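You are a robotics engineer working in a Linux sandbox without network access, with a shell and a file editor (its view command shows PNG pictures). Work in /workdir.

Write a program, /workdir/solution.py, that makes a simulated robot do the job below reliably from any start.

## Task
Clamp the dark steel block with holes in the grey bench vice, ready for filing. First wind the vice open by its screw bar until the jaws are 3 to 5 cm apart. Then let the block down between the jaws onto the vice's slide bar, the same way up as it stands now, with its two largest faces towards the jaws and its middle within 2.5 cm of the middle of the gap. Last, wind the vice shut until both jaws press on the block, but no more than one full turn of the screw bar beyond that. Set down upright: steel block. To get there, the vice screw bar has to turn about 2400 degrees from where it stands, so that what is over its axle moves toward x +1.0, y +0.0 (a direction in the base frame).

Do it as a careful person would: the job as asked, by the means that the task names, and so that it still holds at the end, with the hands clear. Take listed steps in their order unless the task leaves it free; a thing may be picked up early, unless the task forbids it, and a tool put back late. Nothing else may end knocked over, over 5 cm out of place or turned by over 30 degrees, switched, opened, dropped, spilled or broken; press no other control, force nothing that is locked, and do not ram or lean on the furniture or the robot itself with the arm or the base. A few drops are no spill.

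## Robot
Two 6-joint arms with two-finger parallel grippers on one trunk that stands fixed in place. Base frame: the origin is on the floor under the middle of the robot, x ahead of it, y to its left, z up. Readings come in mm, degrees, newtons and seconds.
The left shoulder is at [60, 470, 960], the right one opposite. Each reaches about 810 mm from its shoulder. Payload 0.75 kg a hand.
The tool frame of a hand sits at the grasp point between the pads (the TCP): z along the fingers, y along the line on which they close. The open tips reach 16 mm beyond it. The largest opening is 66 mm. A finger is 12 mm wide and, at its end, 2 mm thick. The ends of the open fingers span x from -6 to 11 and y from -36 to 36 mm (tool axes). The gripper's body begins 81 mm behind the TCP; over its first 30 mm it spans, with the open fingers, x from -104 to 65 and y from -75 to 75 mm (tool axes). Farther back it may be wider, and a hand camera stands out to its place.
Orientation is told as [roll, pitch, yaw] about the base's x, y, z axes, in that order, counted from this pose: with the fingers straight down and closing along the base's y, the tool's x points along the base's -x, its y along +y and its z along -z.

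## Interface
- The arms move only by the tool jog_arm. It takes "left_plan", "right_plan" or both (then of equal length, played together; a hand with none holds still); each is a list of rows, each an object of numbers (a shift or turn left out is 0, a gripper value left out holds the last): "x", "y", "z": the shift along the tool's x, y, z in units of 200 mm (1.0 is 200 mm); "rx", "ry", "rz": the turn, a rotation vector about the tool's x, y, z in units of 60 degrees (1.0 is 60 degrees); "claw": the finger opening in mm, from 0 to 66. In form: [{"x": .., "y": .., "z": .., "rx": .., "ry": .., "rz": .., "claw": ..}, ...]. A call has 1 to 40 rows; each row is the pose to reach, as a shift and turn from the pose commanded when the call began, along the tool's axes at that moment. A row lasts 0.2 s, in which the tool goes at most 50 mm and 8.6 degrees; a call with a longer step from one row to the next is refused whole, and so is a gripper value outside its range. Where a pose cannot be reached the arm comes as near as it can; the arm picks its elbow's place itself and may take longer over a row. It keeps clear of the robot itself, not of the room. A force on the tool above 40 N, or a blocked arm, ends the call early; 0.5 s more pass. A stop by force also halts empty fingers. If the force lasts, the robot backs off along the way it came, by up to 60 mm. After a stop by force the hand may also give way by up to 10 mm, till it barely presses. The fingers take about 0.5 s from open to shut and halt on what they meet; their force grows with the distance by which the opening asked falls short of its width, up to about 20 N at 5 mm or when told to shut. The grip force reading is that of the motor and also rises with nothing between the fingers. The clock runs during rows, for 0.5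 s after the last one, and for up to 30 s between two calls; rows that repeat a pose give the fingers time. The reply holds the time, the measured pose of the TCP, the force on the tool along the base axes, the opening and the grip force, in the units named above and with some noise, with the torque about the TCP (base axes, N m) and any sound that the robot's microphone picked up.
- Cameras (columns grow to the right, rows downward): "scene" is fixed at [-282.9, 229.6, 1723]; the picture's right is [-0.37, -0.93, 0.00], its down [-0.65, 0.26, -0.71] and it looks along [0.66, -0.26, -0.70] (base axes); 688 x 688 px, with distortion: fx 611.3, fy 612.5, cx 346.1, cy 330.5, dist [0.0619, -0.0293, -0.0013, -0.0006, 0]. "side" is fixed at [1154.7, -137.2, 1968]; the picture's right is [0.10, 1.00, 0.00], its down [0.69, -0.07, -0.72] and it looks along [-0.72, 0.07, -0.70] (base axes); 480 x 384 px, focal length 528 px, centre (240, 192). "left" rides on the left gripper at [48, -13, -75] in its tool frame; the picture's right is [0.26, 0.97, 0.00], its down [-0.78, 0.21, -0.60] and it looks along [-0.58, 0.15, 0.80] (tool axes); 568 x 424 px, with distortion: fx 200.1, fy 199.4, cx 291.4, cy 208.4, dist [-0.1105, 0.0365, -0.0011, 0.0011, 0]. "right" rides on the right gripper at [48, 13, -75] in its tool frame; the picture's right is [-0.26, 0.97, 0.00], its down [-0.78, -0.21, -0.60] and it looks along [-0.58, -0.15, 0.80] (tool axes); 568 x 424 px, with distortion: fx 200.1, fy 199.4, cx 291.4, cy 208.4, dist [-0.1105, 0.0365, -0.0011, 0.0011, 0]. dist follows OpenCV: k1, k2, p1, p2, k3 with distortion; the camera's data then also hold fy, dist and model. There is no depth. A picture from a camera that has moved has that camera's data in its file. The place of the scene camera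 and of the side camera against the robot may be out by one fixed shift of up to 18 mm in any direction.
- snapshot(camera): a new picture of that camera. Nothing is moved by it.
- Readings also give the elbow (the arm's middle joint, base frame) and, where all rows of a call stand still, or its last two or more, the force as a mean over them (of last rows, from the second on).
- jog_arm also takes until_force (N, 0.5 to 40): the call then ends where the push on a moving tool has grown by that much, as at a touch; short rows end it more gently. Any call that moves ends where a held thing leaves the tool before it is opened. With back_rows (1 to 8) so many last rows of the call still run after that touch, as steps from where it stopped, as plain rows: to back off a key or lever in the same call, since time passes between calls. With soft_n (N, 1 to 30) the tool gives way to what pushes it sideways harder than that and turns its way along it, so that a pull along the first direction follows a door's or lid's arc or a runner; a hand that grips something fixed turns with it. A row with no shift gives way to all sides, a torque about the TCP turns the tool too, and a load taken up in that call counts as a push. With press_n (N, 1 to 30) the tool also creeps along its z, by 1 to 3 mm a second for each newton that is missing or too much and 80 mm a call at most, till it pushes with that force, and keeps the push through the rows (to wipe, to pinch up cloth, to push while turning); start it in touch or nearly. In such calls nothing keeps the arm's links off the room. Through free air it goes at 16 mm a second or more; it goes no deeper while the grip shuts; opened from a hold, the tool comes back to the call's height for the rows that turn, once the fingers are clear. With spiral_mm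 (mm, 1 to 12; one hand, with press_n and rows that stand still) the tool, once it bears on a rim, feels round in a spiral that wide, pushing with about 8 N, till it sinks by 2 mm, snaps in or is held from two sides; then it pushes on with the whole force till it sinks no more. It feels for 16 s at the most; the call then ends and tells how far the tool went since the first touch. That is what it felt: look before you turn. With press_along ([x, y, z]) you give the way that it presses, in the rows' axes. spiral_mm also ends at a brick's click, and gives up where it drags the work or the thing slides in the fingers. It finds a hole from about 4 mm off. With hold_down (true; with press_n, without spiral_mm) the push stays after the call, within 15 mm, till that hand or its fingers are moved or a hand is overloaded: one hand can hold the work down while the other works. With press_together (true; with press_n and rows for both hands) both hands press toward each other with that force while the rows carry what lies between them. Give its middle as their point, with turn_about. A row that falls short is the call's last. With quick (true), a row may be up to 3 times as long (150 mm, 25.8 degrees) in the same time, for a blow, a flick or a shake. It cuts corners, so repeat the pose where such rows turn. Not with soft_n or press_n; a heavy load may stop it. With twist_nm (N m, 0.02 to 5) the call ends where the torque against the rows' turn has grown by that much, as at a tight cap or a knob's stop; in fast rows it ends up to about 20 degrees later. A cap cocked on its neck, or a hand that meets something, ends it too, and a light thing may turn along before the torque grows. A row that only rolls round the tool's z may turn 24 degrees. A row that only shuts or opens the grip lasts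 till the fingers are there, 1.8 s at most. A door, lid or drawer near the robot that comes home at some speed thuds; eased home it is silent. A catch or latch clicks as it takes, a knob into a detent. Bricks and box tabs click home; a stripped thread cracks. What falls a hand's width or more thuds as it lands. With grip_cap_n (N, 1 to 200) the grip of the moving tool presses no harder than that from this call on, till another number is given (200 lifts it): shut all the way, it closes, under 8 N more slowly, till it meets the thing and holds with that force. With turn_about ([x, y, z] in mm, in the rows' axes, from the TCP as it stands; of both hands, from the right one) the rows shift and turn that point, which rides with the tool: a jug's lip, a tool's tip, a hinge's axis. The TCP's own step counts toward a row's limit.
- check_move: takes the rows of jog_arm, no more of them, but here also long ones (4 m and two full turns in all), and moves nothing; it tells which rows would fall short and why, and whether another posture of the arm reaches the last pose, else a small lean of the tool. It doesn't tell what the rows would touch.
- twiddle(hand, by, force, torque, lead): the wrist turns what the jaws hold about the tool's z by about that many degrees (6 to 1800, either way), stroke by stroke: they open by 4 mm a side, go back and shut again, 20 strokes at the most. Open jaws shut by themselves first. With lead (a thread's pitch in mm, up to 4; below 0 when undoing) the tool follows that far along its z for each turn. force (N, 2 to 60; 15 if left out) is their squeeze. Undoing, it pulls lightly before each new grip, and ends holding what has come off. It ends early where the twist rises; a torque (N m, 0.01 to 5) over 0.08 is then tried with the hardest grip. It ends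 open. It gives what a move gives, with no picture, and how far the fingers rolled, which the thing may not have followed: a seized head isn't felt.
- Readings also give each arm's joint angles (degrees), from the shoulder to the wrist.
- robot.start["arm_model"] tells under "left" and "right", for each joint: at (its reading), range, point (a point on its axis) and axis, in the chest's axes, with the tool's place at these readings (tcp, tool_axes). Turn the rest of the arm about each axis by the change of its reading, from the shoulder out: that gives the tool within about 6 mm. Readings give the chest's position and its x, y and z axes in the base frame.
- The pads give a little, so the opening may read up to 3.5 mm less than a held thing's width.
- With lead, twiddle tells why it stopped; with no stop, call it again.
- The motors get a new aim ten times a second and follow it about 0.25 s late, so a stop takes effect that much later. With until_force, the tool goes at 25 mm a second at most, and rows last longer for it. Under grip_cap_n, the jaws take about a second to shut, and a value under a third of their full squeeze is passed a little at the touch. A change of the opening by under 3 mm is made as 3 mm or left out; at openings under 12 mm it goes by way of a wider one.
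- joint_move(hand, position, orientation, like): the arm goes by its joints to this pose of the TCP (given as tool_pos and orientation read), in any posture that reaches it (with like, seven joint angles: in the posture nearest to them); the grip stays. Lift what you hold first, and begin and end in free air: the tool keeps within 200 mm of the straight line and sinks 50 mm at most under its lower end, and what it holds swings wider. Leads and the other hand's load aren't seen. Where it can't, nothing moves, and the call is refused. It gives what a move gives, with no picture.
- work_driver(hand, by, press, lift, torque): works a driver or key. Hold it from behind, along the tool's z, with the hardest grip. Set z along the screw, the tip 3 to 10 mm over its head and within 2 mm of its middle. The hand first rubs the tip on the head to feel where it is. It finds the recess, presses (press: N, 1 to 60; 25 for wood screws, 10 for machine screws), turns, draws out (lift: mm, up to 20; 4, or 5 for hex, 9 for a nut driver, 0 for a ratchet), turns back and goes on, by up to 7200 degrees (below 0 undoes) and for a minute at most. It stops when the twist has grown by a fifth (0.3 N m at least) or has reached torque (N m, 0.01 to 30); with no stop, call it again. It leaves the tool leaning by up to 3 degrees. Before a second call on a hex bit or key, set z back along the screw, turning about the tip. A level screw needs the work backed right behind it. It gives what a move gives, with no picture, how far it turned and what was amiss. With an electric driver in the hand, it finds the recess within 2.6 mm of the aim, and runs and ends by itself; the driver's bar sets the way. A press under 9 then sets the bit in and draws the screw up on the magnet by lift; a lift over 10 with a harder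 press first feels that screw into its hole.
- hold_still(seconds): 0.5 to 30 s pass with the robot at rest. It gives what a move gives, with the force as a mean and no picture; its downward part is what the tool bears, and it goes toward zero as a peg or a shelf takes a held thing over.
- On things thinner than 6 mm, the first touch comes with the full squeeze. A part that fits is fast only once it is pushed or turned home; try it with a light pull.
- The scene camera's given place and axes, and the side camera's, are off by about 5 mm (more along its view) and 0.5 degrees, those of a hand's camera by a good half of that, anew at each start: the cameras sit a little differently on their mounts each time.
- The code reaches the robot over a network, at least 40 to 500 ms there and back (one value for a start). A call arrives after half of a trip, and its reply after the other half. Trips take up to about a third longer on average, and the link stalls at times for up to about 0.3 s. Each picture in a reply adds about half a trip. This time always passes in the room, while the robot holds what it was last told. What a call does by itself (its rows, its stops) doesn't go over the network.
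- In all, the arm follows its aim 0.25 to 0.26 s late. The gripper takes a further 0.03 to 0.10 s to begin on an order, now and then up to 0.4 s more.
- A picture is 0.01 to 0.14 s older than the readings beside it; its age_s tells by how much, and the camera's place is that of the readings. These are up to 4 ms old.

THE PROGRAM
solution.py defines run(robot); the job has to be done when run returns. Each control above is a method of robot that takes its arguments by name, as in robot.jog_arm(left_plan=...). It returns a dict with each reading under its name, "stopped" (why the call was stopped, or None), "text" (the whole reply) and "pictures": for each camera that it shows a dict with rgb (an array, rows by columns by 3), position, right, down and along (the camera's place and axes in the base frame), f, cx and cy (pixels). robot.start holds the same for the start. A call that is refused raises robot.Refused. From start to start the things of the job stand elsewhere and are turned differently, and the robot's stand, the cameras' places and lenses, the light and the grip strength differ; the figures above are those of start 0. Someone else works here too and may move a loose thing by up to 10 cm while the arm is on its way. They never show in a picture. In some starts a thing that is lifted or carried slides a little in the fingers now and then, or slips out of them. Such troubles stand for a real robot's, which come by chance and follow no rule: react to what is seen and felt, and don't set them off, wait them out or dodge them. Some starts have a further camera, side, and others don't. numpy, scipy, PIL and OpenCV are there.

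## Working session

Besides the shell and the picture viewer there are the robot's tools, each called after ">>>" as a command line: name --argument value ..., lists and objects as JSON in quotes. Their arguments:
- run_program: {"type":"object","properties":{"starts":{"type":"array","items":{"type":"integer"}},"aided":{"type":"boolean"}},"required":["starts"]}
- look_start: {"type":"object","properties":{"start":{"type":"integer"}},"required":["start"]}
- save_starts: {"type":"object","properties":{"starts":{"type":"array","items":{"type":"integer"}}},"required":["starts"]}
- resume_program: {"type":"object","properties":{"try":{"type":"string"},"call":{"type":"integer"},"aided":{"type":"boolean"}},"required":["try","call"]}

Start 0 reads:
time_s: 0.0
left_tool_pos: [268.4, 231.5, 1161.5]
left_orientation: [0.4, 0.3, -0.1]
left_force: [-0.3, 0.2, -0.6]
left_torque: [-0.04, 0.0, 0.01]
left_opening: 66.0
left_grasp_force: 0.0
left_joint angles: [48.8, -4.7, 0.0, 75.8, 0.0, 109.4, 48.7]
left_elbow: [83.0, 444.1, 1264.0]
right_tool_pos: [300.3, -470.0, 1158.9]
right_orientation: [0.1, 0.2, 0.1]
right_force: [-0.6, -0.2, 0.1]
right_torque: [-0.01, 0.05, 0.02]
right_opening: 66.0
right_grasp_force: 0.0
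right_joint angles: [-0.1, -19.3, 0.0, 90.7, 0.2, 108.9, -0.2]
right_elbow: [17.0, -470.1, 1263.1]
chest position: [-0.0, 0.1, 960.1]
chest axes: [[1.0, 0.0, 0.0], [0.0, 1.0, 0.0], [0.0, 0.0, 1.0]]
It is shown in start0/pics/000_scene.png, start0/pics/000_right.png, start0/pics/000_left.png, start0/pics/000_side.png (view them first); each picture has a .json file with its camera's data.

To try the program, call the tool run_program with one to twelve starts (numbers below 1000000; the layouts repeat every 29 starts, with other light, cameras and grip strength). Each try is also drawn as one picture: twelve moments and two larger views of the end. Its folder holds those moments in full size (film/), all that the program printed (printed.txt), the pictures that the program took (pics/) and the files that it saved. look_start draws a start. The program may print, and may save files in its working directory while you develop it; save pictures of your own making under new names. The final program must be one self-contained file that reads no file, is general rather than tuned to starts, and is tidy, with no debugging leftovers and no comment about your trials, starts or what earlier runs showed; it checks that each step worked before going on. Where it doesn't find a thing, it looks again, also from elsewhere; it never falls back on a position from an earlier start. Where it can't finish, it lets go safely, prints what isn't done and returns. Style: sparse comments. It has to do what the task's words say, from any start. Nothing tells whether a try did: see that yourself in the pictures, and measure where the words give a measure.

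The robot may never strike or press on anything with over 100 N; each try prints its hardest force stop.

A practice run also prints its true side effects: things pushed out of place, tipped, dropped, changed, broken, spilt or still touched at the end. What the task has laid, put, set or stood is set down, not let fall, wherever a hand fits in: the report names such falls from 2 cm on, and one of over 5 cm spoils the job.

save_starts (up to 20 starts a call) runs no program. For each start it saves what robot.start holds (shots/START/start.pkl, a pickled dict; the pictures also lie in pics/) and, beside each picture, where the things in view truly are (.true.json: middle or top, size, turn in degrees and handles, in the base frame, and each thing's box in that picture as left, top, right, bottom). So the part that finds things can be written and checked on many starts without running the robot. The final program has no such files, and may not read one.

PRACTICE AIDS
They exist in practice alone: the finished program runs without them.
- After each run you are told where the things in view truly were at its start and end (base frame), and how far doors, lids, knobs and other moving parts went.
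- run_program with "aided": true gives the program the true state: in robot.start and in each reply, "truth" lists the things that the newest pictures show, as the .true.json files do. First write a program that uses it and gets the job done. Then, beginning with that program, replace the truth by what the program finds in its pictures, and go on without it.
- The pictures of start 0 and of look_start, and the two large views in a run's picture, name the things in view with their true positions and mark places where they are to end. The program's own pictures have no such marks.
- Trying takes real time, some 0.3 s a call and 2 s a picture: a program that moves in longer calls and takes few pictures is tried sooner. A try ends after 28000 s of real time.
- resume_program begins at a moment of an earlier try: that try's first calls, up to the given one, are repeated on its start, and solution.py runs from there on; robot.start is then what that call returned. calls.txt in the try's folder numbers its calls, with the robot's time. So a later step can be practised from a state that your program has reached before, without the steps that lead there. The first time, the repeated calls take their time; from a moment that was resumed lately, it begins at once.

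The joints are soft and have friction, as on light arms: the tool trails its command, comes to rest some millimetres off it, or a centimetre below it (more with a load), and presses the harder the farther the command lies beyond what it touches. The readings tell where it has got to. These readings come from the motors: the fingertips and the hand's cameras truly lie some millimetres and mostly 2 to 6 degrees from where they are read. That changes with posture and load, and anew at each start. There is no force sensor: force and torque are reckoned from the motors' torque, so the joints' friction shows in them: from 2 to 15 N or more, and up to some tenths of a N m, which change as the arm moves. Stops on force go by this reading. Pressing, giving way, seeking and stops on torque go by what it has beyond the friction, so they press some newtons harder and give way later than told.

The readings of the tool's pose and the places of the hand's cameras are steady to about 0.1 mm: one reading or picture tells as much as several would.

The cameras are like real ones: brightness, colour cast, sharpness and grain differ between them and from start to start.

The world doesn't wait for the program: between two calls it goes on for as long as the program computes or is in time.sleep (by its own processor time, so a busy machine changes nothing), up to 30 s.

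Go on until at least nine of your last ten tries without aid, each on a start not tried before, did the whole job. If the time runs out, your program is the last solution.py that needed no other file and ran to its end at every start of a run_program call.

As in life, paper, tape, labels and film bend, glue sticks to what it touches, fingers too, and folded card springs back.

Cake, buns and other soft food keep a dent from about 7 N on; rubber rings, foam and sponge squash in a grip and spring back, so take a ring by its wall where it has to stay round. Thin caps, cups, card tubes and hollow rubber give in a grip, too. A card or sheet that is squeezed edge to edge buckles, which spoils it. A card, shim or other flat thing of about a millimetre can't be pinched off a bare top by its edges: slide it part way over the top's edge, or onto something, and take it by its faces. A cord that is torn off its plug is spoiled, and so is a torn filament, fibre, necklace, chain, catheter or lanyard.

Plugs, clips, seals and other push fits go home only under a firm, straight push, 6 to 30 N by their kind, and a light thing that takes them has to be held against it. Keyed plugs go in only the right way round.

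```bash
cd /workdir; ls -laR . | head -50; cat start0/pics/*.json; nproc; free -g; python3 -V; pip list 2>/dev/null
```

```text
.:
total 16
drwxr-xr-x  4 agent agent 4096 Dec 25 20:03 .
drwxr-xr-x 22 root  root  4096 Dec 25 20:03 ..
drwxr-xr-x  2 agent agent 4096 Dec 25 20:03 pics
drwxr-xr-x  3 agent agent 4096 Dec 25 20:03 start0

./pics:
total 8
drwxr-xr-x 2 agent agent 4096 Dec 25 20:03 .
drwxr-xr-x 4 agent agent 4096 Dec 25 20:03 ..

./start0:
total 12
drwxr-xr-x 3 agent agent 4096 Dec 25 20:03 .
drwxr-xr-x 4 agent agent 4096 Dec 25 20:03 ..
drwxr-xr-x 2 agent agent 4096 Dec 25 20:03 pics

./start0/pics:
total 1508
drwxr-xr-x 2 agent agent   4096 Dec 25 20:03 .
drwxr-xr-x 3 agent agent   4096 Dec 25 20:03 ..
-rw-r--r-- 1 agent agent    274 Jan  1  1970 000_left.json
-rw-r--r-- 1 agent agent 328901 Jan  1  1970 000_left.png
-rw-r--r-- 1 agent agent    277 Jan  1  1970 000_right.json
-rw-r--r-- 1 agent agent 316870 Jan  1  1970 000_right.png
-rw-r--r-- 1 agent agent    277 Jan  1  1970 000_scene.json
-rw-r--r-- 1 agent agent 620832 Jan  1  1970 000_scene.png
-rw-r--r-- 1 agent agent    195 Jan  1  1970 000_side.json
-rw-r--r-- 1 agent agent 245198 Jan  1  1970 000_side.png
{"position": [220.6, 218.8, 1236.3], "right": [-0.254, 0.9671, 0.0075], "down": [0.7799, 0.2002, 0.5931], "along": [0.5721, 0.1564, -0.8051], "f": 200.1, "cx": 291.4, "cy": 208.4, "fy": 199.4, "dist": [-0.1105, 0.0365, -0.0011, 0.0011, 0], "model": "radial", "age_s": 0.078}{"position": [252.9, -457.3, 1233.4], "right": [0.2556, 0.9668, 0.0002], "down": [0.7788, -0.2061, 0.5925], "along": [0.5729, -0.1513, -0.8056], "f": 200.1, "cx": 291.4, "cy": 208.4, "fy": 199.4, "dist": [-0.1105, 0.0365, -0.0011, 0.0011, 0], "model": "radial", "age_s": 0.083}{"position": [-282.9, 229.6, 1723.0], "right": [-0.3663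, -0.9305, 0.0], "down": [-0.6516, 0.2565, -0.7139], "along": [0.6643, -0.2615, -0.7002], "f": 611.3, "cx": 346.1, "cy": 330.5, "fy": 612.5, "dist": [0.0619, -0.0293, -0.0013, -0.0006, 0], "model": "radial", "age_s": 0.09}{"position": [1154.7, -137.2, 1968.0], "right": [0.0978, 0.9952, 0.0], "down": [0.6919, -0.068, -0.7188], "along": [-0.7154, 0.0703, -0.6952], "f": 527.5, "cx": 240.0, "cy": 192.0, "age_s": 0.07}2
               total        used        free      shared  buff/cache   available
Mem:               3           0           3           0           0           3
Swap:              0           0           0
Python 3.13.15
```

View /workdir/start0/pics/000_scene.png

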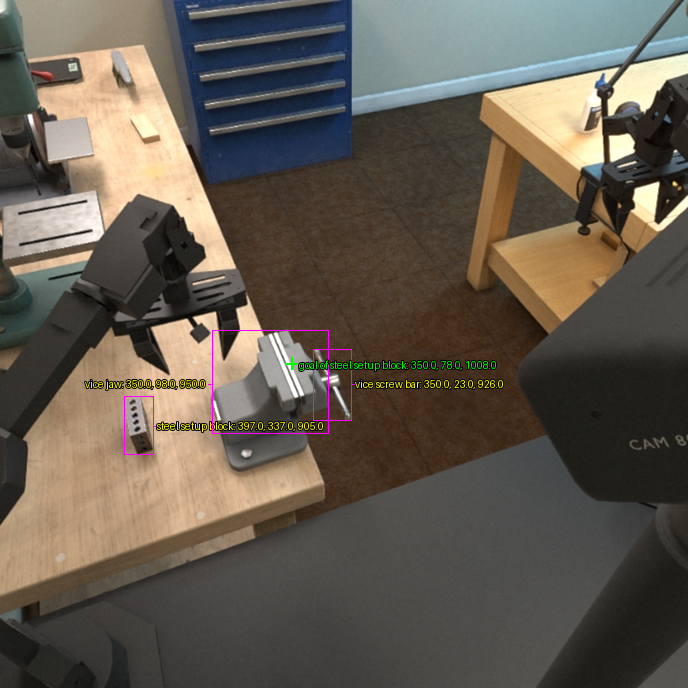

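View /workdir/start0/pics/000_right.png

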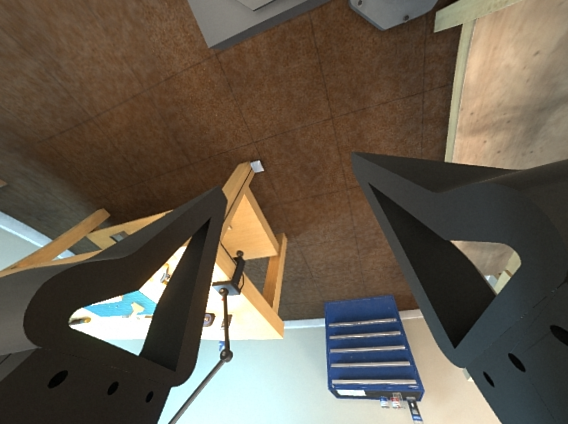

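View /workdir/start0/pics/000_left.png

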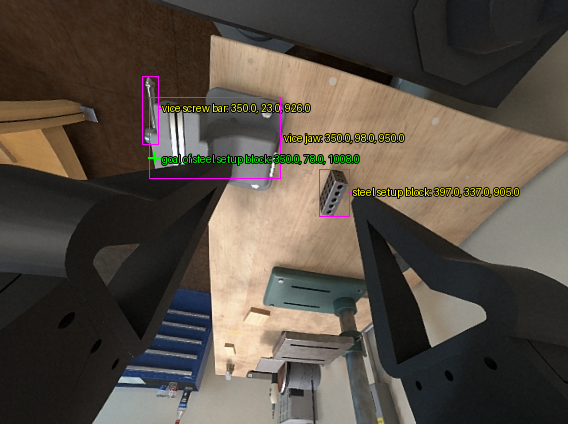

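View /workdir/start0/pics/000_side.png

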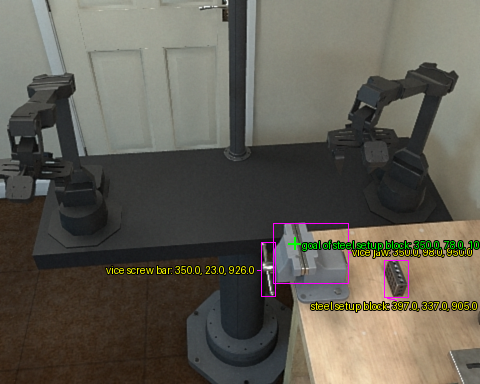

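>>> save_starts --starts '[0,1,2,3,4,5,6,7,8,9,10,11,12,13,14,15,16,17,18,19]'

```text
shots/0: start.pkl, pics/000_scene.true.json, pics/000_right.true.json, pics/000_left.true.json, pics/000_side.true.json
shots/1: start.pkl, pics/000_scene.true.json, pics/000_right.true.json, pics/000_left.true.json, pics/000_side.true.json
shots/2: start.pkl, pics/000_scene.true.json, pics/000_right.true.json, pics/000_left.true.json, pics/000_side.true.json
shots/3: start.pkl, pics/000_scene.true.json, pics/000_right.true.json, pics/000_left.true.json, pics/000_side.true.json
shots/4: start.pkl, pics/000_scene.true.json, pics/000_right.true.json, pics/000_left.true.json, pics/000_side.true.json
shots/5: start.pkl, pics/000_scene.true.json, pics/000_right.true.json, pics/000_left.true.json, pics/000_side.true.json
shots/6: start.pkl, pics/000_scene.true.json, pics/000_right.true.json, pics/000_left.true.json, pics/000_side.true.json
shots/7: start.pkl, pics/000_scene.true.json, pics/000_right.true.json, pics/000_left.true.json, pics/000_side.true.json
shots/8: start.pkl, pics/000_scene.true.json, pics/000_right.true.json, pics/000_left.true.json, pics/000_side.true.json
shots/9: start.pkl, pics/000_scene.true.json, pics/000_right.true.json, pics/000_left.true.json, pics/000_side.true.json
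shots/10: start.pkl, pics/000_scene.true.json, pics/000_right.true.json, pics/000_left.true.json, pics/000_side.true.json
shots/11: start.pkl, pics/000_scene.true.json, pics/000_right.true.json, pics/000_left.true.json, pics/000_side.true.json
shots/12: start.pkl, pics/000_scene.true.json, pics/000_right.true.json, pics/000_left.true.json, pics/000_side.true.json
shots/13: start.pkl, pics/000_scene.true.json, pics/000_right.true.json, pics/000_left.true.json, pics/000_side.true.json
shots/14: start.pkl, pics/000_scene.true.json, pics/000_right.true.json, pics/000_left.true.json, pics/000_side.true.json
shots/15: start.pkl, pics/000_scene.true.json, pics/000_right.true.json, pics/000_left.true.json, pics/000_side.true.json
shots/16: start.pkl, pics/000_scene.true.json, pics/000_right.true.json, pics/000_left.true.json, pics/000_side.true.json
shots/17: start.pkl, pics/000_scene.true.json, pics/000_right.true.json, pics/000_left.true.json, pics/000_side.true.json
shots/18: start.pkl, pics/000_scene.true.json, pics/000_right.true.json, pics/000_left.true.json, pics/000_side.true.json
shots/19: start.pkl, pics/000_scene.true.json, pics/000_right.true.json, pics/000_left.true.json, pics/000_side.true.json
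```

>>> save_starts --starts '[20,21,22,23,24,25,26,27,28,29,30,31,32,33,34,35,36,37,38,39]'

```text
shots/20: start.pkl, pics/000_scene.true.json, pics/000_right.true.json, pics/000_left.true.json, pics/000_side.true.json
shots/21: start.pkl, pics/000_scene.true.json, pics/000_right.true.json, pics/000_left.true.json, pics/000_side.true.json
shots/22: start.pkl, pics/000_scene.true.json, pics/000_right.true.json, pics/000_left.true.json, pics/000_side.true.json
shots/23: start.pkl, pics/000_scene.true.json, pics/000_right.true.json, pics/000_left.true.json, pics/000_side.true.json
shots/24: start.pkl, pics/000_scene.true.json, pics/000_right.true.json, pics/000_left.true.json, pics/000_side.true.json
shots/25: start.pkl, pics/000_scene.true.json, pics/000_right.true.json, pics/000_left.true.json, pics/000_side.true.json
shots/26: start.pkl, pics/000_scene.true.json, pics/000_right.true.json, pics/000_left.true.json, pics/000_side.true.json
shots/27: start.pkl, pics/000_scene.true.json, pics/000_right.true.json, pics/000_left.true.json, pics/000_side.true.json
shots/28: start.pkl, pics/000_scene.true.json, pics/000_right.true.json, pics/000_left.true.json, pics/000_side.true.json
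shots/29: start.pkl, pics/000_scene.true.json, pics/000_right.true.json, pics/000_left.true.json, pics/000_side.true.json
shots/30: start.pkl, pics/000_scene.true.json, pics/000_right.true.json, pics/000_left.true.json, pics/000_side.true.json
shots/31: start.pkl, pics/000_scene.true.json, pics/000_right.true.json, pics/000_left.true.json, pics/000_side.true.json
shots/32: start.pkl, pics/000_scene.true.json, pics/000_right.true.json, pics/000_left.true.json, pics/000_side.true.json
shots/33: start.pkl, pics/000_scene.true.json, pics/000_right.true.json, pics/000_left.true.json, pics/000_side.true.json
shots/34: start.pkl, pics/000_scene.true.json, pics/000_right.true.json, pics/000_left.true.json, pics/000_side.true.json
shots/35: start.pkl, pics/000_scene.true.json, pics/000_right.true.json, pics/000_left.true.json, pics/000_side.true.json
shots/36: start.pkl, pics/000_scene.true.json, pics/000_right.true.json, pics/000_left.true.json, pics/000_side.true.json
shots/37: start.pkl, pics/000_scene.true.json, pics/000_right.true.json, pics/000_left.true.json, pics/000_side.true.json
shots/38: start.pkl, pics/000_scene.true.json, pics/000_right.true.json, pics/000_left.true.json, pics/000_side.true.json
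shots/39: start.pkl, pics/000_scene.true.json, pics/000_right.true.json, pics/000_left.true.json, pics/000_side.true.json
```

```bash
cd /workdir; ls shots/0 shots/0/pics; cat shots/0/pics/000_scene.true.json; echo; python3 -c "
import pickle,pprint,numpy as np
d=pickle.load(open('shots/0/start.pkl','rb'))
for k,v in d.items():
    if k=='pictures':
        for c,p in v.items(): print(c,{a:(b if a!='rgb' else b.shape) for a,b in p.items()})
    else: print(k,':',v)
"
```

```text
shots/0:
pics
start.pkl

shots/0/pics:
000_left.json
000_left.png
000_left.true.json
000_right.json
000_right.png
000_right.true.json
000_scene.json
000_scene.png
000_scene.true.json
000_side.json
000_side.png
000_side.true.json
{"time_s": 0.0, "things": [{"name": "vice screw bar", "centre": [350.0, 23.0, 926.0], "handles": [[350.0, 21.0, 926.0]], "moves": "turns", "axis": [0.0, 1.0, 0.0], "pivot": [350.0, 39.0, 926.0], "now": -0.0, "shut_open": [0.0, 200.0], "box": [313, 349, 351, 420]}, {"name": "steel setup block", "centre": [397.0, 337.0, 905.0], "size": [76.0, 25.0, 51.0], "yaw": 0.0, "tilt": 0, "foot_top_z": [880.0, 931.0], "box": [124, 396, 153, 454]}, {"name": "vice jaw", "centre": [350.0, 98.0, 950.0], "moves": "slides", "axis": [0.0, -1.0, 0.0], "now": -0.0, "shut_open": [0.0, 80.0], "box": [212, 330, 328, 433]}]}
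stopped : None
text : time_s: 0.0
left_tool_pos: [268.4, 231.5, 1161.5]
left_orientation: [0.4, 0.3, -0.1]
left_force: [-0.3, 0.2, -0.6]
left_torque: [-0.04, 0.0, 0.01]
left_opening: 66.0
left_grasp_force: 0.0
left_joint angles: [48.8, -4.7, 0.0, 75.8, 0.0, 109.4, 48.7]
left_elbow: [83.0, 444.1, 1264.0]
right_tool_pos: [300.3, -470.0, 1158.9]
right_orientation: [0.1, 0.2, 0.1]
right_force: [-0.6, -0.2, 0.1]
right_torque: [-0.01, 0.05, 0.02]
right_opening: 66.0
right_grasp_force: 0.0
right_joint angles: [-0.1, -19.3, 0.0, 90.7, 0.2, 108.9, -0.2]
right_elbow: [17.0, -470.1, 1263.1]
chest position: [-0.0, 0.1, 960.1]
chest axes: [[1.0, 0.0, 0.0], [0.0, 1.0, 0.0], [0.0, 0.0, 1.0]]
time_s : 0.0
left_tool_pos : [268.4, 231.5, 1161.5]
left_orientation : [0.4, 0.3, -0.1]
left_force : [-0.3, 0.2, -0.6]
left_torque : [-0.04, 0.0, 0.01]
left_opening : 66.0
left_grasp_force : 0.0
left_joint angles : [48.8, -4.7, 0.0, 75.8, 0.0, 109.4, 48.7]
left_elbow : [83.0, 444.1, 1264.0]
right_tool_pos : [300.3, -470.0, 1158.9]
right_orientation : [0.1, 0.2, 0.1]
right_force : [-0.6, -0.2, 0.1]
right_torque : [-0.01, 0.05, 0.02]
right_opening : 66.0
right_grasp_force : 0.0
right_joint angles : [-0.1, -19.3, 0.0, 90.7, 0.2, 108.9, -0.2]
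right_elbow : [17.0, -470.1, 1263.1]
chest position : [-0.0, 0.1, 960.1]
chest axes : [[1.0, 0.0, 0.0], [0.0, 1.0, 0.0], [0.0, 0.0, 1.0]]
scene {'position': array([-282.9,  229.6, 1723. ]), 'right': array([-0.3663, -0.9305,  0.    ]), 'down': array([-0.6516,  0.2565, -0.7139]), 'along': array([ 0.6643, -0.2615, -0.7002]), 'f': 611.3, 'cx': 346.1, 'cy': 330.5, 'fy': 612.5, 'dist': array([ 0.0619, -0.0293, -0.0013, -0.0006,  0.    ]), 'model': 'radial', 'age_s': 0.09, 'rgb': (688, 688, 3)}
right {'position': array([ 252.9, -457.3, 1233.4]), 'right': array([2.556e-01, 9.668e-01, 2.000e-04]), 'down': array([ 0.7788, -0.2061,  0.5925]), 'along': array([ 0.5729, -0.1513, -0.8056]), 'f': 200.1, 'cx': 291.4, 'cy': 208.4, 'fy': 199.4, 'dist': array([-0.1105,  0.0365, -0.0011,  0.0011,  0.    ]), 'model': 'radial', 'age_s': 0.083, 'rgb': (424, 568, 3)}
left {'position': array([ 220.6,  218.8, 1236.3]), 'right': array([-0.254 ,  0.9671,  0.0075]), 'down': array([0.7799, 0.2002, 0.5931]), 'along': array([ 0.5721,  0.1564, -0.8051]), 'f': 200.1, 'cx': 291.4, 'cy': 208.4, 'fy': 199.4, 'dist': array([-0.1105,  0.0365, -0.0011,  0.0011,  0.    ]), 'model': 'radial', 'age_s': 0.078, 'rgb': (424, 568, 3)}
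side {'position': array([1154.7, -137.2, 1968. ]), 'right': array([0.0978, 0.9952, 0.    ]), 'down': array([ 0.6919, -0.068 , -0.7188]), 'along': array([-0.7154,  0.0703, -0.6952]), 'f': 527.5, 'cx': 240.0, 'cy': 192.0, 'age_s': 0.07, 'rgb': (384, 480, 3)}
arm_model : {'left': {'at': [48.85, -4.73, 0.0, 75.82, -0.01, 109.44, 48.73], 'range': [[-175.0, 175.0], [-104.0, 70.0], [0.0, 0.0], [2.0, 178.0], [-175.0, 175.0], [-105.0, 126.0], [-175.0, 175.0]], 'point': [[60.0, 470.0, -48.0], [60.0, 470.0, 0.0], [60.0, 470.0, 0.0], [82.8, 443.9, 303.9], [207.3, 301.5, 368.7], [269.5, 230.2, 401.1], [268.9, 231.0, 296.4]], 'axis': [[0.0, 0.0, -1.0], [0.753, 0.658, 0.0], [0.0, 0.0, 0.0], [0.753, 0.658, 0.0], [-0.6225, 0.7123, -0.3241], [0.7529, 0.6581, 0.0002], [0.0058, -0.007, 1.0]], 'slides': [False, False, False, False, False, False, False], 'tcp': [268.4, 231.6, 201.4], 'tool_axes': [[-1.0, 0.0011, 0.0051], [0.0012, 1.0, 0.007], [-0.005, 0.007, -1.0]]}, 'right': {'at': [-0.14, -19.33, 0.0, 90.72, 0.15, 108.89, -0.21], 'range': [[-175.0, 175.0], [-104.0, 70.0], [0.0, 0.0], [2.0, 178.0], [-175.0, 175.0], [-105.0, 126.0], [-175.0, 175.0]], 'point': [[60.0, -470.0, -48.1], [60.0, -470.0, 0.0], [60.0, -470.0, 0.0], [16.9, -469.9, 302.8], [206.4, -470.4, 366.6], [301.2, -470.6, 398.5], [300.7, -470.3, 293.8]], 'axis': [[0.0, 0.0, 1.0], [0.0025, 1.0, 0.0], [0.0, 0.0, 0.0], [0.0025, 1.0, 0.0], [0.9477, -0.0024, 0.3191], [0.0016, 1.0, 0.0025], [-0.0048, 0.0025, -1.0]], 'slides': [False, False, False, False, False, False, False], 'tcp': [300.3, -470.1, 198.8], 'tool_axes': [[-1.0, -0.0012, 0.004], [-0.0012, 1.0, 0.0025], [-0.004, 0.0025, -1.0]]}}
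```

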